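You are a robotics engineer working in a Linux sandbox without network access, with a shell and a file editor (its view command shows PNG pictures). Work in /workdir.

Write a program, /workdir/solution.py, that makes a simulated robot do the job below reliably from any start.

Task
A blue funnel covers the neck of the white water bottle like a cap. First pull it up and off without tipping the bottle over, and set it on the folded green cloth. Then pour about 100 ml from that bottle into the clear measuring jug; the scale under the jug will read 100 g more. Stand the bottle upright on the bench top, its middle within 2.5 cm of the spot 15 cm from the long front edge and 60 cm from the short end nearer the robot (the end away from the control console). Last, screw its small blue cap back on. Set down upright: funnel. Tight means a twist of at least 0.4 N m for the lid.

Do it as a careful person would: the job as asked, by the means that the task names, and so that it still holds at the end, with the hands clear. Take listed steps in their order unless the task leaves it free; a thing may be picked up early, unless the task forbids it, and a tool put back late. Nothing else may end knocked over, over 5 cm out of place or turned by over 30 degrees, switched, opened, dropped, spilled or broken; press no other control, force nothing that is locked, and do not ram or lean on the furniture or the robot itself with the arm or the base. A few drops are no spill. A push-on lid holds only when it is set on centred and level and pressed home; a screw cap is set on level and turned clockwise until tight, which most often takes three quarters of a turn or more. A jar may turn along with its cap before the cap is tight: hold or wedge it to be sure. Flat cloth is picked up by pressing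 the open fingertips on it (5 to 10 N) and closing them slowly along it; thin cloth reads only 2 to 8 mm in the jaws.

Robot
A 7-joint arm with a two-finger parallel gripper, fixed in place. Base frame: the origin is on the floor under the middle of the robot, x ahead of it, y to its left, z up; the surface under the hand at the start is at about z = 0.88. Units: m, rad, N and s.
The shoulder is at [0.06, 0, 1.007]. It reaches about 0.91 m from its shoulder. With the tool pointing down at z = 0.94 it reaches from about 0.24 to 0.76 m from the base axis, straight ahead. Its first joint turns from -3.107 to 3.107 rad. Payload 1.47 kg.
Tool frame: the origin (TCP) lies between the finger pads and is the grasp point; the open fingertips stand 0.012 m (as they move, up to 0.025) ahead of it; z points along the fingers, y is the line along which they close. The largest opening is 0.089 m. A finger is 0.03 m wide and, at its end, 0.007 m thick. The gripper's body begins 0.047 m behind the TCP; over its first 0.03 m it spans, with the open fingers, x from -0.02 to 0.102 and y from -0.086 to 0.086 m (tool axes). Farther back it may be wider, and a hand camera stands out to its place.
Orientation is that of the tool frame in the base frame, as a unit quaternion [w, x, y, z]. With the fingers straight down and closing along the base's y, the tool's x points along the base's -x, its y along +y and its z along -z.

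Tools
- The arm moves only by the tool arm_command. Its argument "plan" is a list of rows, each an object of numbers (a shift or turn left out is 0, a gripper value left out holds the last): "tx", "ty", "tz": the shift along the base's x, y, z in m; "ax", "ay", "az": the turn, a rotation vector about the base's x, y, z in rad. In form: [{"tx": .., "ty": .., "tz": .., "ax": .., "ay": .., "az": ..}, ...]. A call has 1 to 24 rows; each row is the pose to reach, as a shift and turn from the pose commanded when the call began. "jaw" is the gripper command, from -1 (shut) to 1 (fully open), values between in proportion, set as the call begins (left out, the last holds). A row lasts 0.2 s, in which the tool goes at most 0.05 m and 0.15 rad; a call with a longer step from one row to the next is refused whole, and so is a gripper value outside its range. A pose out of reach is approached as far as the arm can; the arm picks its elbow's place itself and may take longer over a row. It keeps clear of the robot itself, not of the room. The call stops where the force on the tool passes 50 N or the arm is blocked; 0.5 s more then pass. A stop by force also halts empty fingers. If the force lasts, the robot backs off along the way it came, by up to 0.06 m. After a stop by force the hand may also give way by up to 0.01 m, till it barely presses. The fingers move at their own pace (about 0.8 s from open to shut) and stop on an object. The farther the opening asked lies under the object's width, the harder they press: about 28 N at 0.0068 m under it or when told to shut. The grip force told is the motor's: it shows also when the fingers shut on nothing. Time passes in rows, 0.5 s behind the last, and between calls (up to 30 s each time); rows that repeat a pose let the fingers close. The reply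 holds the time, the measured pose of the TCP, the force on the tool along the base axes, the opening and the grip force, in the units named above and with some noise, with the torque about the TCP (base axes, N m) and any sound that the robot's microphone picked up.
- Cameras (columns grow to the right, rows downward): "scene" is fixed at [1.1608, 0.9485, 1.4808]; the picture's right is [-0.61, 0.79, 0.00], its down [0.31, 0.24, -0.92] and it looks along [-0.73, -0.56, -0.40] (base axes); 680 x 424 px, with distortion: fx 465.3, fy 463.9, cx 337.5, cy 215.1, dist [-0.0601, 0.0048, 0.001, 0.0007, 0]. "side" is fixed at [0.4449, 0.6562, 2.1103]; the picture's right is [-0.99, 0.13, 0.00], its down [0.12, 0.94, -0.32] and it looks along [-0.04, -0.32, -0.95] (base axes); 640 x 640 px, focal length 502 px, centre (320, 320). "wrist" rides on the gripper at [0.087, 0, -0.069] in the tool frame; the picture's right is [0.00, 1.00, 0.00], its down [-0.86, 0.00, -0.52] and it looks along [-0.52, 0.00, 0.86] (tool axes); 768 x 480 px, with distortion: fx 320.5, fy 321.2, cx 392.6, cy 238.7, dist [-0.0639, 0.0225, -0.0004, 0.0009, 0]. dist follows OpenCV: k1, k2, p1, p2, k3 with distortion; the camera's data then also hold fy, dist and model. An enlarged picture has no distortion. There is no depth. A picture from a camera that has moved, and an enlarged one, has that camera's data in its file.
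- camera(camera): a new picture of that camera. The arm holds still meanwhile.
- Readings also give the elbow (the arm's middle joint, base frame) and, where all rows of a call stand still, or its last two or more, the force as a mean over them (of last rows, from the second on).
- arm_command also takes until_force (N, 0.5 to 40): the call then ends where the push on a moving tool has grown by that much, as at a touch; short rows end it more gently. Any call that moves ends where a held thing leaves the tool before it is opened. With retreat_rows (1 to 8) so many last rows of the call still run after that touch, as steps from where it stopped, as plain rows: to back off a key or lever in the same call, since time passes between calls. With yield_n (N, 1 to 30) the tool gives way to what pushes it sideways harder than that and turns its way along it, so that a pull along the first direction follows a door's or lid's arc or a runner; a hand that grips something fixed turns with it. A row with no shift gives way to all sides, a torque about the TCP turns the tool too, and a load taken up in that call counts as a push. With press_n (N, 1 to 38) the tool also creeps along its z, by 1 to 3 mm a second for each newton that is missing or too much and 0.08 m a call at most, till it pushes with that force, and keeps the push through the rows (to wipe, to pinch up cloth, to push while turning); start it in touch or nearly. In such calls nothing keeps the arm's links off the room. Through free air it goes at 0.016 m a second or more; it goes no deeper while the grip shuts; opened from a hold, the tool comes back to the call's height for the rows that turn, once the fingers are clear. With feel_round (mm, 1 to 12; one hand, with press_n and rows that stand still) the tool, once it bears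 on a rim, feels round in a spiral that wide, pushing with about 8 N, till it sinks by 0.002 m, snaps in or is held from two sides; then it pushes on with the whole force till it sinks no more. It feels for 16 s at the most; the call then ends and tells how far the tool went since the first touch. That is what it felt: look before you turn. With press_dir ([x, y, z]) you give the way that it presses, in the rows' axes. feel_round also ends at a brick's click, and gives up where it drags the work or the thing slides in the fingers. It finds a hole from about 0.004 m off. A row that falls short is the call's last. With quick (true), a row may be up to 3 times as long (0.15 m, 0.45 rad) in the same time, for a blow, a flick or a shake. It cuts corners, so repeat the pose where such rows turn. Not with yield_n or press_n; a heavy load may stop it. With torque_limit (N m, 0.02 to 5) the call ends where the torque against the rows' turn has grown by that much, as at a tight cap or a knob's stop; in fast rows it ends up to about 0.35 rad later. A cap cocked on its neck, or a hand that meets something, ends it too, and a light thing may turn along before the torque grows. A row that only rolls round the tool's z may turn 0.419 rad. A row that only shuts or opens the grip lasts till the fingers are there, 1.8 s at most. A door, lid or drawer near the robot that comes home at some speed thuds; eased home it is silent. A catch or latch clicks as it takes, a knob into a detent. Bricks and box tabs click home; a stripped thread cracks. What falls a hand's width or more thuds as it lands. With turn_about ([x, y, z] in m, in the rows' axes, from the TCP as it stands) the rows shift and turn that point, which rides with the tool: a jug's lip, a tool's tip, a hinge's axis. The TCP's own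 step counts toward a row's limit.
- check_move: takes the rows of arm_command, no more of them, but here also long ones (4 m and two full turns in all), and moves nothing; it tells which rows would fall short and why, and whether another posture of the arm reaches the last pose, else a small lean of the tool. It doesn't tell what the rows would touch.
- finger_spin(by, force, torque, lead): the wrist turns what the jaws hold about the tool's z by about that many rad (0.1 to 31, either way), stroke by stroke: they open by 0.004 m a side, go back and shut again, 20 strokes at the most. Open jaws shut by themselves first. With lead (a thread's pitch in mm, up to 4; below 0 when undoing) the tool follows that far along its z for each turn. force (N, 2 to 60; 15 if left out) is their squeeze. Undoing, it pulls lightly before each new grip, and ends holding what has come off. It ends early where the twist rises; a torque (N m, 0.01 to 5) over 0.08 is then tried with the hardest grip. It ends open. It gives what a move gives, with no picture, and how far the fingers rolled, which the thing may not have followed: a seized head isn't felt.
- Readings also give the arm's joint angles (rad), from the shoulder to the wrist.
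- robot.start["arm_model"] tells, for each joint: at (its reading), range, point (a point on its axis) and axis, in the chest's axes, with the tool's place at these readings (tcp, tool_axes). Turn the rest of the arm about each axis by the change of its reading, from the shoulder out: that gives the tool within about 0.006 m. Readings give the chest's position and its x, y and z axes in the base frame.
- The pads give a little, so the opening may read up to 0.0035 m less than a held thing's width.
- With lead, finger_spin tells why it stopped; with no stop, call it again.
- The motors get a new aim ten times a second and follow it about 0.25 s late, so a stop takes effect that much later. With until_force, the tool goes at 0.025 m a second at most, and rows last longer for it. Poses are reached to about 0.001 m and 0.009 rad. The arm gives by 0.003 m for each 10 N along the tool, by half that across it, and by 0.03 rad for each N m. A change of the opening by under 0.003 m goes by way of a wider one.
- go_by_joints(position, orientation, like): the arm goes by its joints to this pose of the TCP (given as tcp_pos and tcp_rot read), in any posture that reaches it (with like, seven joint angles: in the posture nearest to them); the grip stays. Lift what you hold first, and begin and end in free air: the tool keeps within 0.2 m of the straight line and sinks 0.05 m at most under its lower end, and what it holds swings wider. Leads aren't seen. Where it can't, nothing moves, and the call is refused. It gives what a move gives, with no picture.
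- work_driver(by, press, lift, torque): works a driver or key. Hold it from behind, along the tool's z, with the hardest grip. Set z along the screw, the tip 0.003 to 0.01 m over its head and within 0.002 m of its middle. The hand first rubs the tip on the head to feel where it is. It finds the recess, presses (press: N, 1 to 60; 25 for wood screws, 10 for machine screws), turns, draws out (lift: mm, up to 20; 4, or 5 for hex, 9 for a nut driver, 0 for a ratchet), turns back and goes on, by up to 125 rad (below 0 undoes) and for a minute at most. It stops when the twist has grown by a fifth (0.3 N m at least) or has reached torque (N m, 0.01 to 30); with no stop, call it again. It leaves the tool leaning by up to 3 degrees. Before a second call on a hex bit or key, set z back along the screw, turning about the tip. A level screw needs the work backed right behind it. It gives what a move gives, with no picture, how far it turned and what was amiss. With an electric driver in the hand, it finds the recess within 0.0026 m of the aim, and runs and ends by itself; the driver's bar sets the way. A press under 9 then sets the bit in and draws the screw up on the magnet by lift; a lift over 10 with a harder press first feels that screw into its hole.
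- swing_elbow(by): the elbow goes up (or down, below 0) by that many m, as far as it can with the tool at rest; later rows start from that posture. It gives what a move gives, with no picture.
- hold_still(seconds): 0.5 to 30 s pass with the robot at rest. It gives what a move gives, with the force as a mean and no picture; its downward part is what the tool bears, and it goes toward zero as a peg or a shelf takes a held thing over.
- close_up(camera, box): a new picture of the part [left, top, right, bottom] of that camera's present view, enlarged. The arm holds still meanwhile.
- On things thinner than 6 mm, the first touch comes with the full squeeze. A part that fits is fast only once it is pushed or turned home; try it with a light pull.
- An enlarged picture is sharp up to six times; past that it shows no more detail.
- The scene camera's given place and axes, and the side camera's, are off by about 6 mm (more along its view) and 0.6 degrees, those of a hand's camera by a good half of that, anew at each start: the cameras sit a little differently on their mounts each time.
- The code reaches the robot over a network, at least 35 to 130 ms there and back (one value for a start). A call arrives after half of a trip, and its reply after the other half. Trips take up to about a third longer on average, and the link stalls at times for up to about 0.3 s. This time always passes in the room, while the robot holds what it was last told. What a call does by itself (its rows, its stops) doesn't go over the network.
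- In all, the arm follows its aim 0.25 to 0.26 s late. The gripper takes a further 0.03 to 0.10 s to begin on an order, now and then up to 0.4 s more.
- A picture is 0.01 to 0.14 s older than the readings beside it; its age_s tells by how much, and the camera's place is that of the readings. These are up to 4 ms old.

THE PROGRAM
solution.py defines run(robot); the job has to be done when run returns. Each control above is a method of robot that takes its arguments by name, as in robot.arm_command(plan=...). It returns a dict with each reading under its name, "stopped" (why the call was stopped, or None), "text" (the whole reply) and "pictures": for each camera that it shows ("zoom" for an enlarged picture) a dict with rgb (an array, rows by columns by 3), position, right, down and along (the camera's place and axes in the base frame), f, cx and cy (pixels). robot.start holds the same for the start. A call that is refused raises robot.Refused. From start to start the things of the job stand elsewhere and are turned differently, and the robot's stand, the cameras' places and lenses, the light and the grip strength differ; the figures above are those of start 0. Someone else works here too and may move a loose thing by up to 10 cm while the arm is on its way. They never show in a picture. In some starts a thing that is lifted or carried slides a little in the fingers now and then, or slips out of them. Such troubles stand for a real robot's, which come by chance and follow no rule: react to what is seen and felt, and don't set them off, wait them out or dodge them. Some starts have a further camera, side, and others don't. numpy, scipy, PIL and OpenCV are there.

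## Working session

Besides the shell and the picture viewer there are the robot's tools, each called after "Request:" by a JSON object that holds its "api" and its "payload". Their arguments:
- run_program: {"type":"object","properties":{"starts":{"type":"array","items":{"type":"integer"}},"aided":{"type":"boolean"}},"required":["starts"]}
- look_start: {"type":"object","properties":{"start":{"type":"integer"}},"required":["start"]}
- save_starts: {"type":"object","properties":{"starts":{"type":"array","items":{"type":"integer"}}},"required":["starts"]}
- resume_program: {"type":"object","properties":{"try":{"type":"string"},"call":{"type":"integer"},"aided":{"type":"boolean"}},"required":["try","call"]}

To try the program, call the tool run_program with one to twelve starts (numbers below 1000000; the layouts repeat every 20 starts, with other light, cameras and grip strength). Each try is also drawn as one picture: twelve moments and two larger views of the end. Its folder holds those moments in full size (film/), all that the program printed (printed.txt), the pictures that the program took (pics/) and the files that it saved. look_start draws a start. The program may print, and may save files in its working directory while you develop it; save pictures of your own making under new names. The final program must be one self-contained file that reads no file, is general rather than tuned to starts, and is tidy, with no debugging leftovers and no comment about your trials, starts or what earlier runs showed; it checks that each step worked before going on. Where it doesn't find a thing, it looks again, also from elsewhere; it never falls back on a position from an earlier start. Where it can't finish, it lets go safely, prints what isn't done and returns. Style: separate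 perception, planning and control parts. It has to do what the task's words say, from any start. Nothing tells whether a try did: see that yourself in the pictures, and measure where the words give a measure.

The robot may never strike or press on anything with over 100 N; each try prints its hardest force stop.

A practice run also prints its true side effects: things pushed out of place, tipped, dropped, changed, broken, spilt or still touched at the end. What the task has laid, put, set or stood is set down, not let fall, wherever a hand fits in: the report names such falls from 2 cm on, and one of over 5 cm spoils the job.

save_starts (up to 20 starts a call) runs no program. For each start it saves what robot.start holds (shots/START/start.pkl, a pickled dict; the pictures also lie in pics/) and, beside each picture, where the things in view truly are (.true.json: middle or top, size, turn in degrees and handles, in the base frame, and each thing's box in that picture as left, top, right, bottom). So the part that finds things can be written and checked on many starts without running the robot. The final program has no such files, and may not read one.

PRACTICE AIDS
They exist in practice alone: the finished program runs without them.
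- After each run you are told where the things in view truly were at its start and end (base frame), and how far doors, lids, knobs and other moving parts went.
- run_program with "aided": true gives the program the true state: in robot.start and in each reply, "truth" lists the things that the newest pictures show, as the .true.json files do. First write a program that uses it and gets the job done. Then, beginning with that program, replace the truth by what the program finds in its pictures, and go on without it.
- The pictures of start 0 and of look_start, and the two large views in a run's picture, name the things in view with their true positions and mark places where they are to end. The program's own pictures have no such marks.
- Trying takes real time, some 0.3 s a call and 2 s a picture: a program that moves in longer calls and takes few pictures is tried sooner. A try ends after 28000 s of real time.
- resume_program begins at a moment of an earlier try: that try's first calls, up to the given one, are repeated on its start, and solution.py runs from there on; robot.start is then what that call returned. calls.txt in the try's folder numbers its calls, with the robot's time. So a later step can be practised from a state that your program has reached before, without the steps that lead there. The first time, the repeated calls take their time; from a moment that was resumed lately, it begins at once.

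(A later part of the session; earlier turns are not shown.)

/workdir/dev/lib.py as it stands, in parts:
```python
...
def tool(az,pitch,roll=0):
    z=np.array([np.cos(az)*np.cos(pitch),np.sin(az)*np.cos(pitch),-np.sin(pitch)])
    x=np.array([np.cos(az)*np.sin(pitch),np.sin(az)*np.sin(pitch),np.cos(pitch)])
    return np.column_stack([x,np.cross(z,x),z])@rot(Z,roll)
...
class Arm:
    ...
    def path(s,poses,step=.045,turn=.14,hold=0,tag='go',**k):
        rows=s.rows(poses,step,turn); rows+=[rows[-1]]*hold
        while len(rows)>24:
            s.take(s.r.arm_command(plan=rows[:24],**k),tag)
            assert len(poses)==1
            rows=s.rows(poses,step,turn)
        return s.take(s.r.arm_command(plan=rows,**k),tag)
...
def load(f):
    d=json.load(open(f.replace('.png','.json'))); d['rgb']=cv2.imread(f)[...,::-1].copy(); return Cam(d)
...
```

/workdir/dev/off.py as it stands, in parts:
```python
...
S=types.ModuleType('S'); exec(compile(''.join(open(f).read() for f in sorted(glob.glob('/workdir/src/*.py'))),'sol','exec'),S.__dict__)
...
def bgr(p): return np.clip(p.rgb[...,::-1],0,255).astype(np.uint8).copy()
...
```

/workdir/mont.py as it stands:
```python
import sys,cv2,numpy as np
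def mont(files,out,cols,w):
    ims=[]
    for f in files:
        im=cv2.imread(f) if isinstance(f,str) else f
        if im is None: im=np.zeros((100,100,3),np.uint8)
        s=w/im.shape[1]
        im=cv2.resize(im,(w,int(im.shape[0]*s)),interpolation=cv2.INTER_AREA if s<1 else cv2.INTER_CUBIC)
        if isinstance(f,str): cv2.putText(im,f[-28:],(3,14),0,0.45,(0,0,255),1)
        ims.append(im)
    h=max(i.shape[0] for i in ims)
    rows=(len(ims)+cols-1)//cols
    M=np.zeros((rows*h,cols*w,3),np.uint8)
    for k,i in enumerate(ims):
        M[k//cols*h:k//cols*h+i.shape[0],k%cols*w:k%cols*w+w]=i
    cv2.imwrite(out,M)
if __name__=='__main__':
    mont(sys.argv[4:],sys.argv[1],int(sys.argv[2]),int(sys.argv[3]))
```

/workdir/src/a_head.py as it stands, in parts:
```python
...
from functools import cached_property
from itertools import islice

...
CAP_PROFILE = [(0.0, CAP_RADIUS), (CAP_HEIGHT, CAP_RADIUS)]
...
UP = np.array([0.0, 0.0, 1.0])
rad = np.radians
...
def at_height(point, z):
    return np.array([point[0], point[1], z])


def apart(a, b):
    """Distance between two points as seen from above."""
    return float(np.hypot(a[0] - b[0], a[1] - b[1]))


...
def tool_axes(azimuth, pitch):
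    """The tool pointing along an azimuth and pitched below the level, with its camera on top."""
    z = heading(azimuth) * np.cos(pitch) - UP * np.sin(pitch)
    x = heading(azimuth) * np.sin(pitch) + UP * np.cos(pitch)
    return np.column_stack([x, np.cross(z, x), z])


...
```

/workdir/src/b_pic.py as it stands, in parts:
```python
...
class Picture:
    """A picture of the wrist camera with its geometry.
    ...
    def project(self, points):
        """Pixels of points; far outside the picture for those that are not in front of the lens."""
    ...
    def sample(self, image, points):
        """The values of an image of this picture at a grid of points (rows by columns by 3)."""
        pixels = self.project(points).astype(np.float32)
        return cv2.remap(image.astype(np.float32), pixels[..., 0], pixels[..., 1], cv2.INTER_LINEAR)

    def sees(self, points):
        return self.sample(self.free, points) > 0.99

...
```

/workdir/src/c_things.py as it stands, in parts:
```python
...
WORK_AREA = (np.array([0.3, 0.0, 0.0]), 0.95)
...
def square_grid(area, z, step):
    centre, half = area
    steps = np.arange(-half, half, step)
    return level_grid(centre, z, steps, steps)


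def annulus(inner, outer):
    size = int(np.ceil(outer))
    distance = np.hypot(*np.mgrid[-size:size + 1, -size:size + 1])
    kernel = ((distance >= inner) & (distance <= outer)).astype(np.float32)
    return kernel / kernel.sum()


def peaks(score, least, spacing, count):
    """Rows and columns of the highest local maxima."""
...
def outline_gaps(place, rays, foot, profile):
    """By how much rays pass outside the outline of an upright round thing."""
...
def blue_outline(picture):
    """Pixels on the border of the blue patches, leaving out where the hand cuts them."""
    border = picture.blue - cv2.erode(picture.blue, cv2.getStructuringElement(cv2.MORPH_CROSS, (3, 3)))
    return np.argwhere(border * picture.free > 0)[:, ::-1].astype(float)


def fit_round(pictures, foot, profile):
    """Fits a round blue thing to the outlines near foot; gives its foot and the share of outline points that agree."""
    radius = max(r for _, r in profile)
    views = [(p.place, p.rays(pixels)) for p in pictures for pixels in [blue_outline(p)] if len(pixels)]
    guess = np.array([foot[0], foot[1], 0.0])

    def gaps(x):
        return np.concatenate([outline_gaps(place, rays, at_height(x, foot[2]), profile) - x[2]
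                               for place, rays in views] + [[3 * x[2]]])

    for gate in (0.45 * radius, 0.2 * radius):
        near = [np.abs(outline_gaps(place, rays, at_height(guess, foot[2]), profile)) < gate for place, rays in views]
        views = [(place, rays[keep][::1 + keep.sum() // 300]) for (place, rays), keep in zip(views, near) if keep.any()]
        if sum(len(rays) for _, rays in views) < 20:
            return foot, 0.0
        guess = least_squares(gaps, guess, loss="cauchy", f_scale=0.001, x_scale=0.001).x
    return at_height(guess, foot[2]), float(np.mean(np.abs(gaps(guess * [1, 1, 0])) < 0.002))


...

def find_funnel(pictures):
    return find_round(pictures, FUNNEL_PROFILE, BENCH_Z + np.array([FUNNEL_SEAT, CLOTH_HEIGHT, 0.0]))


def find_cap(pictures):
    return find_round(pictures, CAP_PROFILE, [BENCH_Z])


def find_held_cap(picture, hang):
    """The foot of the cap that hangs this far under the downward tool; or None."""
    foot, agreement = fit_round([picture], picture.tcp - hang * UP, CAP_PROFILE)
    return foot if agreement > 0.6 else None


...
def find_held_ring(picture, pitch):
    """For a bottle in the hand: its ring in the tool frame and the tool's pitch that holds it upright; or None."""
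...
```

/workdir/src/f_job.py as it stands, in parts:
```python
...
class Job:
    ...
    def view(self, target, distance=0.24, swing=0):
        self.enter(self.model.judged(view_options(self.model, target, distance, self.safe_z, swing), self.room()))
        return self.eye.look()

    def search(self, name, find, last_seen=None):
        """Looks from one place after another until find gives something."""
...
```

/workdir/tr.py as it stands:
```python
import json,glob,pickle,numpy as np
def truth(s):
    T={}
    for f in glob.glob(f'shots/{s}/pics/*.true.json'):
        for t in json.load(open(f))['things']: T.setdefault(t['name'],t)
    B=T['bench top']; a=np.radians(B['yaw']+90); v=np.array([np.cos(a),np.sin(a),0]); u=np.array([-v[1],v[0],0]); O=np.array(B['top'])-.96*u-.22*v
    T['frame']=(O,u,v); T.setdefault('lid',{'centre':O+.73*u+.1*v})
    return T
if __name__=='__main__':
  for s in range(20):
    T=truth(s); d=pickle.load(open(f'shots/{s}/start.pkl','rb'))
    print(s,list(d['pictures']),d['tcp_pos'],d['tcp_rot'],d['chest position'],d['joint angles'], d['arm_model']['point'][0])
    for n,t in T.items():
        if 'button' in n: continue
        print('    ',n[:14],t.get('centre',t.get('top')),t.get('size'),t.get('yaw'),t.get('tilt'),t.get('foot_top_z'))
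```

```bash
cd /workdir && cat dev/off.py && cat dev/t20.py | head -40 && ls runs/025_start108/pics | head -20 && sed -n 1,40p runs/025_start108/log.txt | cut -c1-120
```

```text
"""offline helpers: load recorded pictures as solution Pictures"""
import sys,glob,json,pickle,cv2,numpy as np,types,time
sys.path.insert(0,'/workdir')
np.set_printoptions(precision=4,suppress=True,linewidth=200)
from tr import truth
from mont import mont
S=types.ModuleType('S'); exec(compile(''.join(open(f).read() for f in sorted(glob.glob('/workdir/src/*.py'))),'sol','exec'),S.__dict__)
from scipy.spatial.transform import Rotation as Rot
def reply(f,p,R,w=.0889):
    d=json.load(open(f.replace('.png','.json'))); d['rgb']=cv2.imread(f)[...,::-1].copy(); q=Rot.from_matrix(R).as_quat()
    return dict(tcp_pos=p,tcp_rot=[q[3],*q[:3]],gripper_width=w,pictures={'wrist':d})
CM=np.array([[0,1,0],[-.8558,0,-.5174],[-.5174,0,.8558]]).T
def loadpic(f,mount,w=.0889,balance=None):
    d=json.load(open(f.replace('.png','.json'))); A=np.array([d['right'],d['down'],d['along']]).T
    u,_,v=np.linalg.svd(A@CM.T); R=u@v; p=np.array(d['position'])-R@[.087,0,-.0695]
    r=reply(f,p,R,w); return S.Picture(r['pictures']['wrist'],r,mount,balance)
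ST=[22,24,25,27,28,31,32,34,37,39]
def survey(s):
    m=np.zeros(6); return [loadpic(f,m) for f in sorted(glob.glob(f'/workdir/runs/014_start{s}/pics/*_wrist.png'))]
def bgr(p): return np.clip(p.rgb[...,::-1],0,255).astype(np.uint8).copy()
ST2=[22,24,25,27,34,37,39]
def axes(d):
    u,_,v=np.linalg.svd(np.array([d['right'],d['down'],d['along']]).T); return u@v
def data(s):
    L,T=pickle.load(open(f'/workdir/runs/015_start{s}/data.pkl','rb')); m=np.zeros(6); D={}; last=None
    p0,R0=S.pose_of(L[0][1]); d0=L[0][1]['pictures']['wrist']; Rm=R0.T@axes(d0); tm=R0.T@(d0['position']-p0)
    for tag,r in L:
        d=r['pictures']['zoom' if tag=='zoom' else 'wrist']; R=axes(d)@Rm.T; q=Rot.from_matrix(R).as_quat()
        p=S.Picture(d,dict(tcp_pos=d['position']-R@tm,tcp_rot=[q[3],*q[:3]],gripper_width=.0889),m,last.balance if tag=='zoom' else None)
        last=p; D.setdefault(tag,[]).append(p)
    return D
from off import *
import re
for run in ('016_start0','016_start3'):
    files=sorted(f for f in glob.glob(f'/workdir/runs/{run}/pics/*.png') if '000_' not in f)
    m=np.zeros(6); ps=[loadpic(f'/workdir/runs/{run}/pics/000_wrist.png',m)]+[loadpic(f,m) for f in files[:6]]; S.calibrate_mount(ps); print(m)
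    i=-1;w=.0889;bal=None
    for l in open(f'/workdir/runs/{run}/log.txt'):
        if re.match(r' \d+ (camera|close_up)',l): i+=1
        k=re.search(r' w ([\d.]+)',l)
        if k: w=float(k[1])
        if 'find_bottle' in l or 'held_ring' in l:
            p=loadpic(files[i],m,w,bal if 'zoom' in files[i] else None); bal=p.balance; t=time.time()
            r=S.find_bottle([p]) if 'find_bottle' in l else S.find_held_ring(p,S.rad(5))
            print(files[i][-13:],l.strip()[:85],'|',r,round(time.time()-t,2))
    print('neg',[S.find_bottle([p]) for p in ps])
000_scene.json
000_scene.png
000_side.json
000_side.png
000_wrist.json
000_wrist.png
004_wrist.json
004_wrist.png
007_wrist.json
007_wrist.png
011_wrist.json
011_wrist.png
014_wrist.json
014_wrist.png
019_wrist.json
019_wrist.png
022_wrist.json
022_wrist.png
027_wrist.json
027_wrist.png
== survey
 1 go_by 0  4.6  [0.3142, -0.2543, 1.3803] F [-0.3, -1.0, 0.8] T [0.03, 0.01, 0.02] lean  w 0.0887 q [-0.8 -0.6  0.   1.
     TRUTH funnel [0.461, 0.235, 1.069] yaw -13.0 tilt 0
     TRUTH folded cleaning cloth [0.509, 0.646, 0.89] yaw 117.0 tilt 0
     TRUTH rinse water bottle [0.451, 0.237, 0.974] yaw -13.0 tilt 0
     TRUTH measuring jug [0.488, -0.165, 0.97] yaw -90.0 tilt 0
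 2 hold_ 0 {'seconds': 0.5} 5.6  [0.3144, -0.2543, 1.3799] F [-0.17, -0.17, 0.04] T [0.01, 0.01, -0.01] lean  w 0.0887 q
 3 camera
 4 go_by 0  9.4  [0.212, 0.326, 1.3801] F [0.3, 0.7, -0.3] T [-0.02, -0.04, -0.01] lean  w 0.0887 q [ 1.1 -0.6  0.   1.7
 5 hold_ 0 {'seconds': 0.5} 10.5  [0.2125, 0.3258, 1.38] F [0.17, 0.05, 0.24] T [-0.01, -0.04, -0.01] lean  w 0.0887 q [
 6 camera
 7 go_by 0  13.2  [0.4147, 0.0617, 1.3801] F [0.2, -0.6, 0.0] T [0.0, -0.03, -0.01] lean  w 0.0887 q [ 0.2 -0.6 -0.   1.
 8 hold_ 0 {'seconds': 0.5} 14.3  [0.4146, 0.0623, 1.3801] F [0.12, -0.15, -0.05] T [-0.01, 0.03, -0.03] lean  w 0.0887 
 9 camera
 10 go_by 0  17.2  [0.4738, 0.0727, 1.28] F [-0.1, 0.2, -0.3] T [-0.01, 0.0, 0.0] lean [9.9 1.8] w 0.0887 q [ 0.2 -0.1 -
 11 hold_ 0 {'seconds': 0.5} 18.3  [0.4737, 0.0728, 1.28] F [0.17, 0.29, -0.17] T [-0.01, -0.06, 0.02] lean [9.9 1.8] w 
 12 camera
 13 go_by 0  23.5  [0.4737, 0.0725, 1.2798] F [-0.1, 0.5, 0.1] T [0.01, -0.01, 0.03] lean [9.8 1.9] w 0.0887 q [ 0.  -0.
 14 hold_ 0 {'seconds': 0.5} 24.6  [0.4737, 0.0727, 1.2797] F [0.06, -0.03, -0.02] T [0.03, 0.0, 0.02] lean [9.8 1.9] w 
 15 camera
 16 go_by 0  26.9  [0.4736, 0.0729, 1.2798] F [0.6, 0.4, 0.9] T [0.0, 0.01, 0.02] lean [9.8 1.5] w 0.0887 q [-0.  -0.1  
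 17 hold_ 0 {'seconds': 0.5} 28.0  [0.4736, 0.0728, 1.28] F [0.0, 0.04, -0.36] T [-0.03, 0.0, 0.01] lean [10.   1.4] w 0
 18 camera
   > find_funnel [0.4533 0.2367 1.007 ]
   > find_cloth [0.5088 0.6404 0.9   ]
   > find_cap [0.6831 0.333  0.88  ]
   > find_display (array([ 0.3859, -0.1503,  0.898 ]), np.float64(4.724256529705976))
   > find_bench (array([ 0.334, -0.41 ,  0.88 ]), array([ 0.,  1., -0.]), array([ 1., -0.,  0.]))
== move_funnel
== enter
 19 go_by 0  49.7  [0.3883, 0.1574, 1.2419] F [-0.2, 0.6, 0.5] T [-0.05, 0.0, 0.03] lean  w 0.0887 q [ 0.3 -0.8 -0.1  2.
     TRUTH lid [0.43, 0.32, 0.888] yaw -90.0 tilt 0
 20 hold_ 0 {'seconds': 0.5} 50.8  [0.3886, 0.1574, 1.2418] F [0.02, 0.1, 0.26] T [-0.01, -0.01, 0.01] lean  w 0.0887 q 
 21 check every row is in reach
   way 1.08 [ 0.3 -0.8 -0.1  2.2  0.4  1.1 -0.7] 
 22 camera
   > find_funnel [0.4535 0.2364 1.007 ]
 23 arm_c 3  53.6  [0.3897, 0.1568, 1.2269] F [0.17, -0.01, -0.73] T [0.01, 0.0, -0.01] lean  w 0.0887 q [ 0.3 -0.8 -0.1
 24 camera
   > find_funnel [0.4537 0.2363 1.007 ]
```

```bash
cd /workdir && cat >> dev/off.py <<'E'
def runpics(run):
    """all pictures of a dev run as (call, Picture)"""
    meta=pickle.load(open(f'/workdir/runs/{run}/meta.pkl','rb'))
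    files=[f'/workdir/runs/{run}/pics/000_wrist.png']+sorted(f for f in glob.glob(f'/workdir/runs/{run}/pics/*.png') if '/000_' not in f)
    out=[]
    for (n,rd,m,bal),f in zip(meta,files):
        d=json.load(open(f.replace('.png','.json'))); d['rgb']=cv2.imread(f)[...,::-1].copy()
        p=S.Picture(d,rd,meta[-1][2].copy(),bal if 'zoom' in f else None); p.call=n; p.file=f; out.append(p)
    return out
E
cat > dev/t30.py <<'E'
from off import *
ps=runpics('025_start108')
ims=[]
for p in ps:
    if p.call in (6,9,211,216,220,224):
        c=S.find_cap([p]); im=bgr(p); im[p.blue>0]=im[p.blue>0]*.6+np.array([0,0,100])
        print(p.call,c)
        if c is not None: cv2.circle(im,tuple(p.project(c+[0,0,.008]).astype(int).tolist()),28,(0,255,255),1)
        ims.append(im)
cv2.imwrite('/workdir/v/a.png',np.vstack([np.hstack(ims[i:i+2]) for i in (0,2,4)]))
E
cd dev && python3 t30.py
```

```text
6 [0.4325 0.3196 0.88  ]
9 [0.683  0.3333 0.88  ]
211 [0.6819 0.3298 0.88  ]
216 [ 0.7027 -0.064   0.88  ]
220 [0.6756 0.429  0.88  ]
224 [0.5486 0.6535 0.88  ]
```

View /workdir/v/a.png

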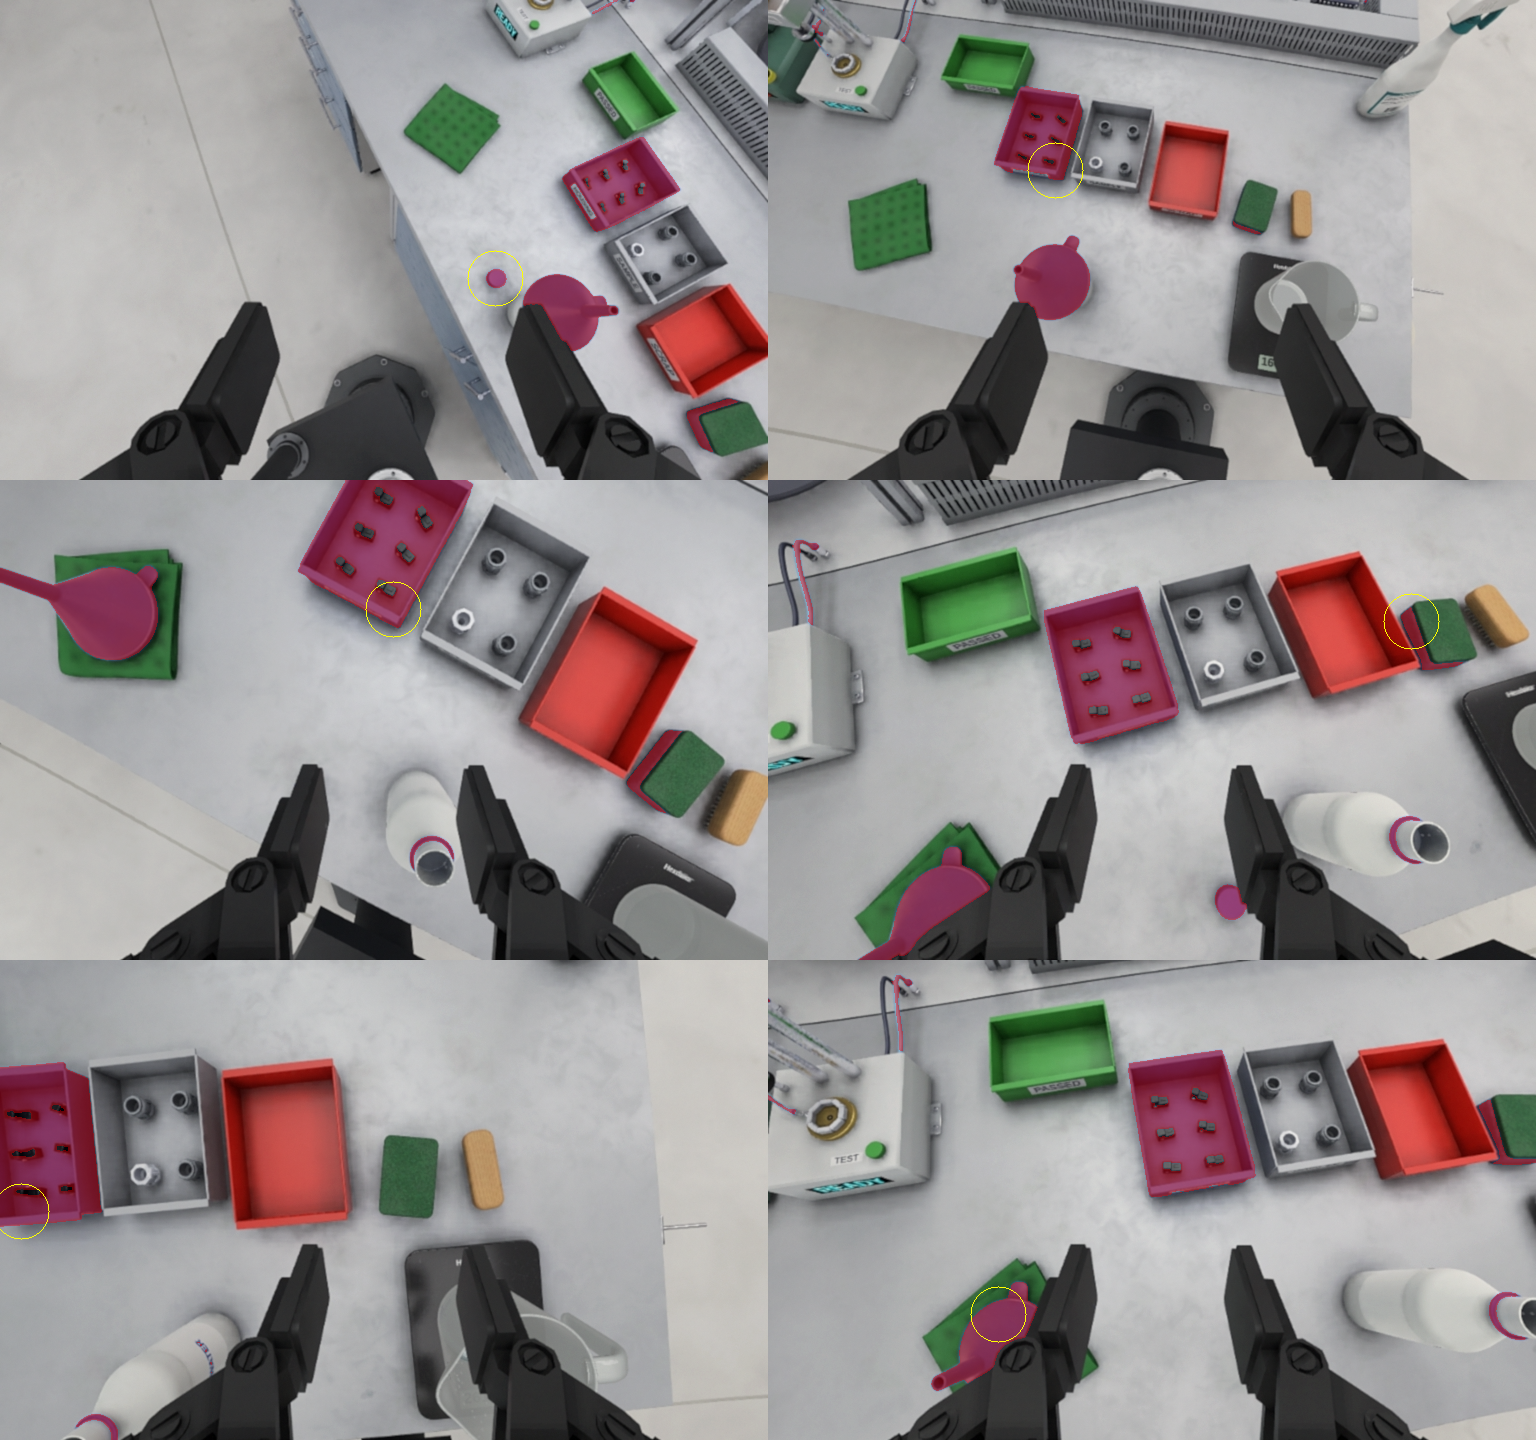

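```bash
cd /workdir && python3 - <<'E'
p='src/c_things.py'
s=open(p).read()
a=s.index("def fit_round("); b=s.index("def find_funnel(")
new='''def fit_round(picture, foot, profile):
    """Fits a round blue thing to the outline near foot; gives its foot and the share of outline points that agree."""
    radius = max(r for _, r in profile)
    rays, guess = picture.rays(blue_outline(picture)), np.array([foot[0], foot[1], 0.0])

    def gaps(x):
        return np.r_[outline_gaps(picture.place, rays, at_height(x, foot[2]), profile) - x[2], 3 * x[2]]

    for gate in (0.45 * radius, 0.2 * radius):
        rays = rays[np.abs(gaps(guess * [1, 1, 0])[:-1]) < gate]
        rays = rays[::1 + len(rays) // 300]
        if len(rays) < 20:
            return foot, 0.0
        guess = least_squares(gaps, guess, loss="cauchy", f_scale=0.001, x_scale=0.001).x
    return at_height(guess, foot[2]), float(np.mean(np.abs(gaps(guess * [1, 1, 0])) < 0.002))


def round_candidates(picture, profile, foot_z):
    """Feet of patches that are blue about as far as this profile reaches, and no farther."""
    step = profile[0][1] / 5
    grid = square_grid(WORK_AREA, foot_z + (profile[0][0] + profile[1][0]) / 2, step)
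    seen = picture.sees(grid).astype(np.float32)
    blue = picture.sample(picture.blue, grid) * seen
    clear = 5 + 0.008 / step
    inside, outside = [cv2.filter2D(blue, -1, kernel) / np.maximum(cv2.filter2D(seen, -1, kernel), 0.7)
                       for kernel in (annulus(0, 4.5), annulus(clear, clear + 2))]
    return [at_height(grid[cell], foot_z) for cell in peaks(inside - outside, 0.4, 9, 4)]


def round_likeness(picture, foot, profile):
    """The share of blue within the thing's outline less that just outside it; 0 if under half of it is in view."""
    radius = max(r for _, r in profile)
    box = np.stack(np.meshgrid([-1.5 * radius, 1.5 * radius], [-1.5 * radius, 1.5 * radius], [0, profile[-1][0]]), -1)
    corners = np.clip(picture.project(foot + box.reshape(-1, 3)), -picture.size, 2 * picture.size)
    pixels = np.stack(np.meshgrid(*np.linspace(corners.min(0), corners.max(0), 70).T), -1).astype(np.float32)
    free, blue = [cv2.remap(image, pixels, None, cv2.INTER_NEAREST).ravel() > 0 for image in (picture.free, picture.blue)]
    gaps = outline_gaps(picture.place, picture.rays(pixels), foot, profile) / radius
    inside, outside = gaps < -0.05, (gaps > 0.1) & (gaps < 0.5)
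    if (inside & free).sum() <= 0.5 * inside.sum() or not (outside & free).any():
        return 0.0
    return blue[inside & free].mean() - blue[outside & free].mean()


def find_round(pictures, profile, heights):
    """The foot of the upright round blue thing with this profile that stands at one of these heights; or None."""
    best, best_score = None, 0.0
    for picture, z in product(pictures, heights):
        for guess in round_candidates(picture, profile, z):
            foot, agreement = fit_round(picture, guess, profile)
            likeness = round_likeness(picture, foot, profile) if agreement > 0.6 else 0.0
            if likeness > 0.75 and agreement * likeness > best_score:
                best, best_score = foot, agreement * likeness
    return best


'''
s=s[:a]+new+s[b:]
s=s.replace("foot, agreement = fit_round([picture], picture.tcp - hang * UP, CAP_PROFILE)","foot, agreement = fit_round(picture, picture.tcp - hang * UP, CAP_PROFILE)")
open(p,'w').write(s)
p='src/a_head.py'
s=open(p).read()
s=s.replace("from itertools import islice","from itertools import islice, product")
open(p,'w').write(s)
E
cat > dev/t31.py <<'E'
from off import *
import re
np.seterr(all='ignore')
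def truths(run):
    T={};n=0;out={}
    for l in open(f'/workdir/runs/{run}/log.txt'):
        k=re.match(r' (\d+) ',l)
        if k: n=int(k[1])
        k=re.match(r' +TRUTH (.*?) \[(.*?)\]',l)
        if k: out.setdefault(k[1],[]).append((n,np.array(eval(k[2]))))
    return out
def at(T,name,n):
    c=[v for m,v in T[name] if m<=n]
    return c[-1] if c else T[name][0][1]
if __name__=='__main__':
  rows=[]
  for s in sys.argv[1:]:
    run=f'025_start{s}'; T=truths(run)
    for p in runpics(run):
        if p.blue.sum()<30: continue
        for name,prof,zs,tn,dz in (('cap',S.CAP_PROFILE,[.88],'lid',.008),('capped',S.CAPPED_PROFILE,[1.051],'lid',.014),('funnel',S.FUNNEL_PROFILE,[1.007,.9,.88],'funnel',.0625)):
            t=at(T,tn,p.call)
            for z in zs:
                for g in S.round_candidates(p,prof,z):
                    f,a=S.fit_round(p,g,prof)
                    if a>.5:
                        l=S.round_likeness(p,f,prof); e=S.apart(f,t); ok=e<.013 and abs(t[2]-dz-z)<.008
                        rows.append((name,s,p.call,ok,round(a,2),round(l,2),round(e,4),z,f))
  pickle.dump(rows,open(f'/workdir/v/r31_{sys.argv[1]}.pkl','wb'))
E
cd dev && (time python3 t31.py 101 102 104 105 & python3 t31.py 106 107 108 109; wait) 2>&1 | tail -5
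python3 - <<'E'
import pickle,numpy as np
R=pickle.load(open('../v/r31_101.pkl','rb'))+pickle.load(open('../v/r31_106.pkl','rb'))
for n in ('cap','capped','funnel'):
    t=[r for r in R if r[0]==n and r[3]]; f=[r for r in R if r[0]==n and not r[3] and r[4]>.6]
    print(n,len(t),'true likeness',np.percentile([r[5] for r in t],[0,5,10,25,50]),'agree',np.percentile([r[4] for r in t],[0,5,10,25,50]))
    print(' low true',[(r[1],r[2],r[4],float(r[5])) for r in t if r[5]<.8][:40])
    print(' false',len(f),[(r[1],r[2],r[4],float(r[5]),r[6],r[7]) for r in sorted(f,key=lambda r:-r[5])[:25]])
E
```

```text
real	4m12.230s
user	3m23.595s
sys	0m26.289s
cap 144 true likeness [0.     0.7705 1.     1.     1.    ] agree [0.65   0.9715 1.     1.     1.    ]
 low true [('101', 22, 0.97, 0.49), ('101', 26, 0.98, 0.52), ('101', 57, 1.0, 0.0), ('107', 15, 1.0, 0.0), ('107', 70, 1.0, 0.0), ('108', 0, 0.92, 0.76), ('108', 57, 1.0, 0.0), ('109', 9, 1.0, 0.0)]
 false 392 [('104', 73, 0.67, 0.74, 0.2674, 0.88), ('108', 52, 0.81, 0.73, 0.2519, 0.88), ('109', 57, 0.85, 0.73, 0.436, 0.88), ('109', 76, 0.73, 0.71, 0.247, 0.88), ('109', 85, 0.81, 0.71, 0.4372, 0.88), ('107', 187, 0.85, 0.69, 0.2462, 0.88), ('109', 48, 0.74, 0.68, 0.2459, 0.88), ('101', 26, 0.72, 0.66, 0.1803, 0.88), ('104', 29, 0.86, 0.66, 0.1621, 0.88), ('104', 51, 0.75, 0.66, 0.4568, 0.88), ('107', 26, 0.68, 0.66, 0.0909, 0.88), ('104', 0, 0.62, 0.65, 0.1756, 0.88), ('106', 70, 0.83, 0.65, 0.4306, 0.88), ('107', 173, 0.77, 0.65, 0.4517, 0.88), ('108', 3, 0.68, 0.65, 0.2476, 0.88), ('109', 26, 0.79, 0.65, 0.0653, 0.88), ('102', 26, 0.65, 0.64, 0.2585, 0.88), ('105', 26, 0.8, 0.64, 0.1431, 0.88), ('101', 54, 0.78, 0.63, 0.2474, 0.88), ('102', 248, 0.88, 0.63, 0.335, 0.88), ('104', 73, 0.78, 0.63, 0.2415, 0.88), ('105', 70, 0.79, 0.63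, 0.2451, 0.88), ('107', 250, 0.8, 0.63, 0.3143, 0.88), ('108', 26, 0.68, 0.63, 0.1548, 0.88), ('109', 98, 0.91, 0.63, 0.3728, 0.88)]
capped 37 true likeness [1. 1. 1. 1. 1.] agree [0.81  0.846 0.876 0.97  1.   ]
 low true []
 false 418 [('108', 198, 0.74, 0.82, 0.0965, 1.051), ('107', 131, 0.63, 0.79, 0.0428, 1.051), ('105', 0, 0.72, 0.72, 0.0617, 1.051), ('108', 3, 0.67, 0.67, 0.2154, 1.051), ('109', 165, 0.77, 0.65, 0.1158, 1.051), ('108', 204, 0.76, 0.64, 0.1263, 1.051), ('109', 48, 0.77, 0.64, 0.1072, 1.051), ('109', 76, 0.81, 0.64, 0.1071, 1.051), ('108', 216, 0.86, 0.63, 0.2388, 1.051), ('109', 287, 0.75, 0.63, 0.1707, 1.051), ('108', 216, 0.95, 0.62, 0.242, 1.051), ('109', 156, 0.67, 0.6, 0.0508, 1.051), ('104', 73, 0.74, 0.59, 0.1881, 1.051), ('105', 33, 0.75, 0.59, 0.3006, 1.051), ('101', 33, 0.93, 0.57, 0.2791, 1.051), ('104', 18, 0.76, 0.57, 0.7006, 1.051), ('104', 9, 0.8, 0.56, 0.3031, 1.051), ('104', 18, 0.71, 0.56, 0.7353, 1.051), ('105', 9, 0.83, 0.56, 0.2873, 1.051), ('105', 15, 0.87, 0.56, 0.2766, 1.051), ('101', 6, 0.88, 0.55, 0.2336, 1.051), ('104', 15, 0.84, 0.55, 0.295, 1.051), ('108', 6, 0.92, 0.55, 0.2404, 1.051), ('109', 22, 0.75, 0.55, 0.1526, 1.051), ('109', 219, 1.0, 0.55, 0.0361, 1.051)]
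funnel 114 true likeness [0.    0.    0.168 0.96  0.98 ] agree [0.53   0.7965 0.846  0.91   0.94  ]
 low true [('102', 3, 1.0, 0.0), ('102', 12, 1.0, 0.0), ('102', 137, 0.93, 0.0), ('102', 248, 0.93, 0.0), ('104', 18, 1.0, 0.0), ('104', 64, 0.62, 0.56), ('106', 3, 1.0, 0.0), ('106', 318, 0.53, 0.0), ('107', 18, 0.69, 0.75), ('107', 142, 0.92, 0.0), ('107', 177, 0.92, 0.0), ('108', 216, 0.86, 0.0), ('108', 238, 0.92, 0.0), ('109', 165, 0.98, 0.0)]
 false 66 [('105', 54, 0.93, 1.0, 0.0135, 0.9), ('105', 70, 0.89, 1.0, 0.0154, 0.9), ('107', 70, 0.89, 1.0, 0.0134, 0.9), ('109', 54, 0.9, 1.0, 0.0133, 0.9), ('109', 63, 0.8, 1.0, 0.0164, 0.9), ('109', 82, 0.88, 1.0, 0.0134, 0.9), ('109', 89, 0.71, 1.0, 0.0189, 0.9), ('109', 91, 0.81, 1.0, 0.0161, 0.9), ('109', 98, 0.87, 1.0, 0.0138, 0.9), ('109', 156, 0.94, 1.0, 0.0146, 0.9), ('107', 57, 0.78, 0.99, 0.0136, 0.9), ('107', 61, 0.72, 0.99, 0.0136, 0.9), ('109', 57, 0.74, 0.99, 0.0171, 0.9), ('109', 61, 0.69, 0.99, 0.0173, 0.9), ('109', 85, 0.7, 0.99, 0.0172, 0.9), ('105', 57, 0.73, 0.98, 0.0166, 0.9), ('102', 57, 0.72, 0.97, 0.0136, 0.9), ('105', 131, 0.84, 0.97, 0.0158, 0.9), ('109', 187, 0.93, 0.96, 0.5172, 0.88), ('105', 61, 0.7, 0.94, 0.0191, 0.9), ('109', 205, 1.0, 0.93, 0.5171, 0.88), ('109', 57, 0.64, 0.86, 0.1418, 0.88), ('105', 63, 0.8, 0.83, 0.0162, 0.9), ('109', 219, 1.0, 0.82, 0.5194, 0.88), ('105', 63, 0.64, 0.81, 0.0858, 0.88)]
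```

```bash
cd /workdir && sed -i 's/if likeness > 0.75 and/if likeness > 0.88 and/' src/c_things.py && cat > dev/rep.py <<'E'
import sys,re,glob,numpy as np
sys.path.insert(0,'/workdir')
for d in sorted(sum([glob.glob(f'/workdir/runs/{a}*') for a in sys.argv[1:]],[])):
    try: L=open(d+'/log.txt').read().split('\n')
    except Exception: continue
    n=0;step='';ring=[];out=[];probes=0;scale=[];tw=[];held=False;seen={};w=1
    for l in L:
        k=re.match(r' (\d+) ',l)
        if k: n=int(k[1])
        k=re.search(r' w ([\d.]+)',l)
        if k: w=float(k[1])
        if l.startswith('== ') and l.split()[1] not in('search','enter','choose'): step=l.split()[1]
        k=re.search(r'held_ring \(array\(\[(.*?)\]\), np.float64\((.*?)\)',l)
        if k:
            r=np.array(eval(k[1]))
            if not ring or np.abs(r-ring[-1][1]).max()>.003: ring.append((n,r,float(k[2])))
        if 'held_ring None' in l: out.append(f'{n}:ring None')
        if l.startswith('!!') and (not out or l.split(' ',2)[2][:40] not in out[-1]): out.append(f'{n}:{l[3:90]}')
        if step=='pick_cap' and "'until_force': 3.0" in l and ', 1.0' in l: probes+=1
        if 'read_scale' in l: scale.append(l.split()[-1])
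        if 'torque_limit' in l: k=re.search(r"limit': ([\d.]+)",l); r=re.search(r'row (\d+)',l); tw.append(f"{float(k[1]):.2f}{'@'+r[1] if 'torque grew' in l else ' no'}")
        k=re.match(r' +TRUTH (.*?) \[(.*?)\]',l)
        if k:
            c=np.array(eval(k[2]))
            if k[1] in seen and np.hypot(*(c-seen[k[1]])[:2])>.012 and abs(c[2]-seen[k[1]][2])<.003 and c[2]<1.07 and (w>.05 and not .06<w<.076 or k[1] in('measuring jug','folded cleaning cloth')): out.append(f'{n}:MOVED {k[1]} {np.round(c-seen[k[1]],3)}')
            seen[k[1]]=c
    print(d[14:],'scale',scale[-2:],len(scale),'probes',probes,tw,'ring',[(n,round(r[0]*1000),round(r[2]*1000),round(np.degrees(p))) for n,r,p in ring])
    for o in out: print('     ',o)
E
python3 dev/rep.py 025; grep -nE "held_ring|TRUTH rinse|== " runs/025_start107/log.txt | sed -n 18,48p | cut -c1-130
```

```text
025_start101 scale ['261', '265'] 48 probes 1 ['0.14@20', '0.45@5'] ring [(62, 81, -2, 1)]
025_start102 scale ['260', '257'] 19 probes 1 ['0.14@20', '0.45 no', '0.45@3'] ring [(61, 80, -3, 2)]
025_start104 scale ['260', '261'] 49 probes 2 ['0.14@21', '0.45@7'] ring [(64, 81, -5, 3)]
025_start105 scale ['263', '259'] 20 probes 3 ['0.14@21', '0.45@5'] ring [(61, 79, -2, 1)]
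025_start106 scale ['264', '266'] 50 probes 2 ['0.14@20', '0.45@5'] ring [(61, 80, -5, 3)]
025_start107 scale ['260', '260'] 20 probes 1 ['0.14@21', '0.45@6'] ring [(61, 81, -2, 2), (63, 51, 0, 5), (131, 52, -7, 1), (158, 80, -4, 2)]
      137:stand_bottle the bottle is not on its spot
025_start108 scale ['260', '261'] 42 probes 0 [] ring [(61, 80, 0, 2)]
      224:enter no way found for the arm
025_start109 scale ['261', '258'] 20 probes 8 ['0.14@20', '0.45@5'] ring [(61, 80, -1, 2), (98, 77, -6, 4)]
      64:pick_bottle a move did not arrive (stopped in row 7: the held thing left the tool; the 
117:     TRUTH rinse water bottle [0.462, 0.144, 1.149] yaw 70.0 tilt 3
119:   > find_held_ring (array([ 0.0502, -0.0008, -0.0014]), np.float64(0.06599904965314833))
121:== tip_out
123:     TRUTH rinse water bottle [0.549, 0.066, 1.082] yaw 84.0 tilt 61
126:   > find_held_ring (array([ 0.0494, -0.0007, -0.0016]), np.float64(0.0726096327885683))
131:     TRUTH rinse water bottle [0.549, 0.066, 1.082] yaw 86.0 tilt 64
136:     TRUTH rinse water bottle [0.549, 0.067, 1.08] yaw 87.0 tilt 65
141:     TRUTH rinse water bottle [0.548, 0.066, 1.079] yaw 88.0 tilt 67
146:     TRUTH rinse water bottle [0.546, 0.065, 1.076] yaw 89.0 tilt 69
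151:     TRUTH rinse water bottle [0.546, 0.066, 1.074] yaw 90.0 tilt 71
156:     TRUTH rinse water bottle [0.545, 0.066, 1.078] yaw 91.0 tilt 73
161:     TRUTH rinse water bottle [0.546, 0.067, 1.081] yaw 92.0 tilt 75
166:     TRUTH rinse water bottle [0.545, 0.066, 1.084] yaw 93.0 tilt 77
171:     TRUTH rinse water bottle [0.545, 0.066, 1.088] yaw 94.0 tilt 79
176:     TRUTH rinse water bottle [0.545, 0.066, 1.09] yaw 96.0 tilt 81
181:     TRUTH rinse water bottle [0.545, 0.066, 1.092] yaw 96.0 tilt 82
194:     TRUTH rinse water bottle [0.544, 0.065, 1.094] yaw 96.0 tilt 83
211:     TRUTH rinse water bottle [0.544, 0.065, 1.086] yaw 93.0 tilt 78
217:     TRUTH rinse water bottle [0.465, 0.147, 1.149] yaw 68.0 tilt 1
218:== stand_bottle
219:== choose
223:     TRUTH rinse water bottle [0.418, 0.33, 1.024] yaw 120.0 tilt 0
225:   > find_held_ring (array([ 0.052 ,  0.0013, -0.0071]), np.float64(0.025637711503623005))
227:     TRUTH rinse water bottle [0.416, 0.341, 0.991] yaw 120.0 tilt 2
229:     TRUTH rinse water bottle [0.416, 0.34, 0.975] yaw 115.0 tilt 3
231:     TRUTH rinse water bottle [0.416, 0.345, 0.974] yaw 115.0 tilt 0
237:== let_go
240:== stand_bottle
241:== search cap
242:== enter
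248:== search bottle
```

```bash
cd /workdir && sed -n 104,120p runs/025_start107/log.txt | cut -c1-170; cat > dev/t32.py <<'E'
from off import *
ps=runpics('025_start107'); ims=[]
for p in ps:
    if p.call in (61,63,131,158):
        r=S.find_held_ring(p,S.rad(5)); print(p.call,r,np.degrees(np.arcsin(-p.tool[2,2])))
        im=bgr(p); up=p.tool@S.tool_axes(0,r[1])[2]; side=p.tool[:,1]; o=np.cross(up,side)
        for a in np.arange(0,6.3,.1):
            x=p.project(p.tcp+p.tool@r[0]+.0154*(np.cos(a)*side+np.sin(a)*o)); cv2.circle(im,(int(x[0]),int(x[1])),1,(0,255,255),-1)
        ims.append(im)
cv2.imwrite('/workdir/v/a.png',np.vstack([np.hstack(ims[i:i+2]) for i in (0,2)]))
E
cd dev; python3 t32.py
```

```text
 59 arm_c 3 {'jaw': -1.0} 105.8  [0.428, 0.3138, 0.9693] F [-0.06, -0.08, 0.43] T [-0.04, -0.04, 0.04] lean  w 0.0711 q [ 0.3  0.2 -0.1  2.4  1.6  1.5 -2.5] 
 60 hold_ 0 {'seconds': 0.5} 106.9  [0.428, 0.3138, 0.9693] F [0.12, 0.01, 0.15] T [0.02, -0.01, -0.05] lean  w 0.0711 q [ 0.3  0.2 -0.1  2.4  1.6  1.5 -2.5] 
 61 camera
   > find_held_ring (array([ 0.0814,  0.0003, -0.0019]), np.float64(0.03564755247755331))
 62 arm_c 4  108.9  [0.4291, 0.3137, 1.0005] F [0.3, -0.02, 2.04] T [-0.04, 0.09, 0.04] lean  w 0.0711 q [ 0.2  0.1 -0.1  2.4  1.6  1.4 -2.5] 
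 63 camera
   > find_held_ring (array([ 0.0508,  0.0003, -0.0004]), np.float64(0.08293944228054893))
 64 arm_c 7  111.0  [0.4292, 0.3137, 1.1438] F [-0.09, 0.3, -4.18] T [-0.01, 0.03, 0.0] lean  w 0.0711 q [ 0.2 -0.2 -0.   2.3  1.5  1.4 -2.1] 
     TRUTH rinse water bottle [0.429, 0.316, 1.117] yaw 120.0 tilt 0
== choose
 65 check every row is in reach
   way 1.68 [ 0.2 -0.2 -0.   2.3  1.5  1.4 -2.1] (-35, 36)
 66 arm_c 11  114.3  [0.4618, 0.1436, 1.176] F [0.12, -0.52, -4.54] T [-0.02, 0.01, -0.01] lean  w 0.0711 q [ 0.  -0.8  0.   2.6  1.7  0.7 -1.8] 
     TRUTH rinse water bottle [0.462, 0.144, 1.149] yaw 70.0 tilt 3
 67 camera
   > find_held_ring (array([ 0.0502, -0.0008, -0.0014]), np.float64(0.06599904965314833))
   > find_jug [0.6622 0.101  1.043 ]
61 (array([ 0.0814,  0.0003, -0.0019]), np.float64(0.03564755247755331)) 5.013221128844022
63 (array([ 0.0508,  0.0003, -0.0004]), np.float64(0.08293944228054893)) 5.013221128844022
131 (array([ 0.052 ,  0.0013, -0.0071]), np.float64(0.025637711503623005)) 6.965385365873015
158 (array([ 0.0803, -0.0012, -0.0043]), np.float64(0.03130886836488787)) 5.112187261783037
```

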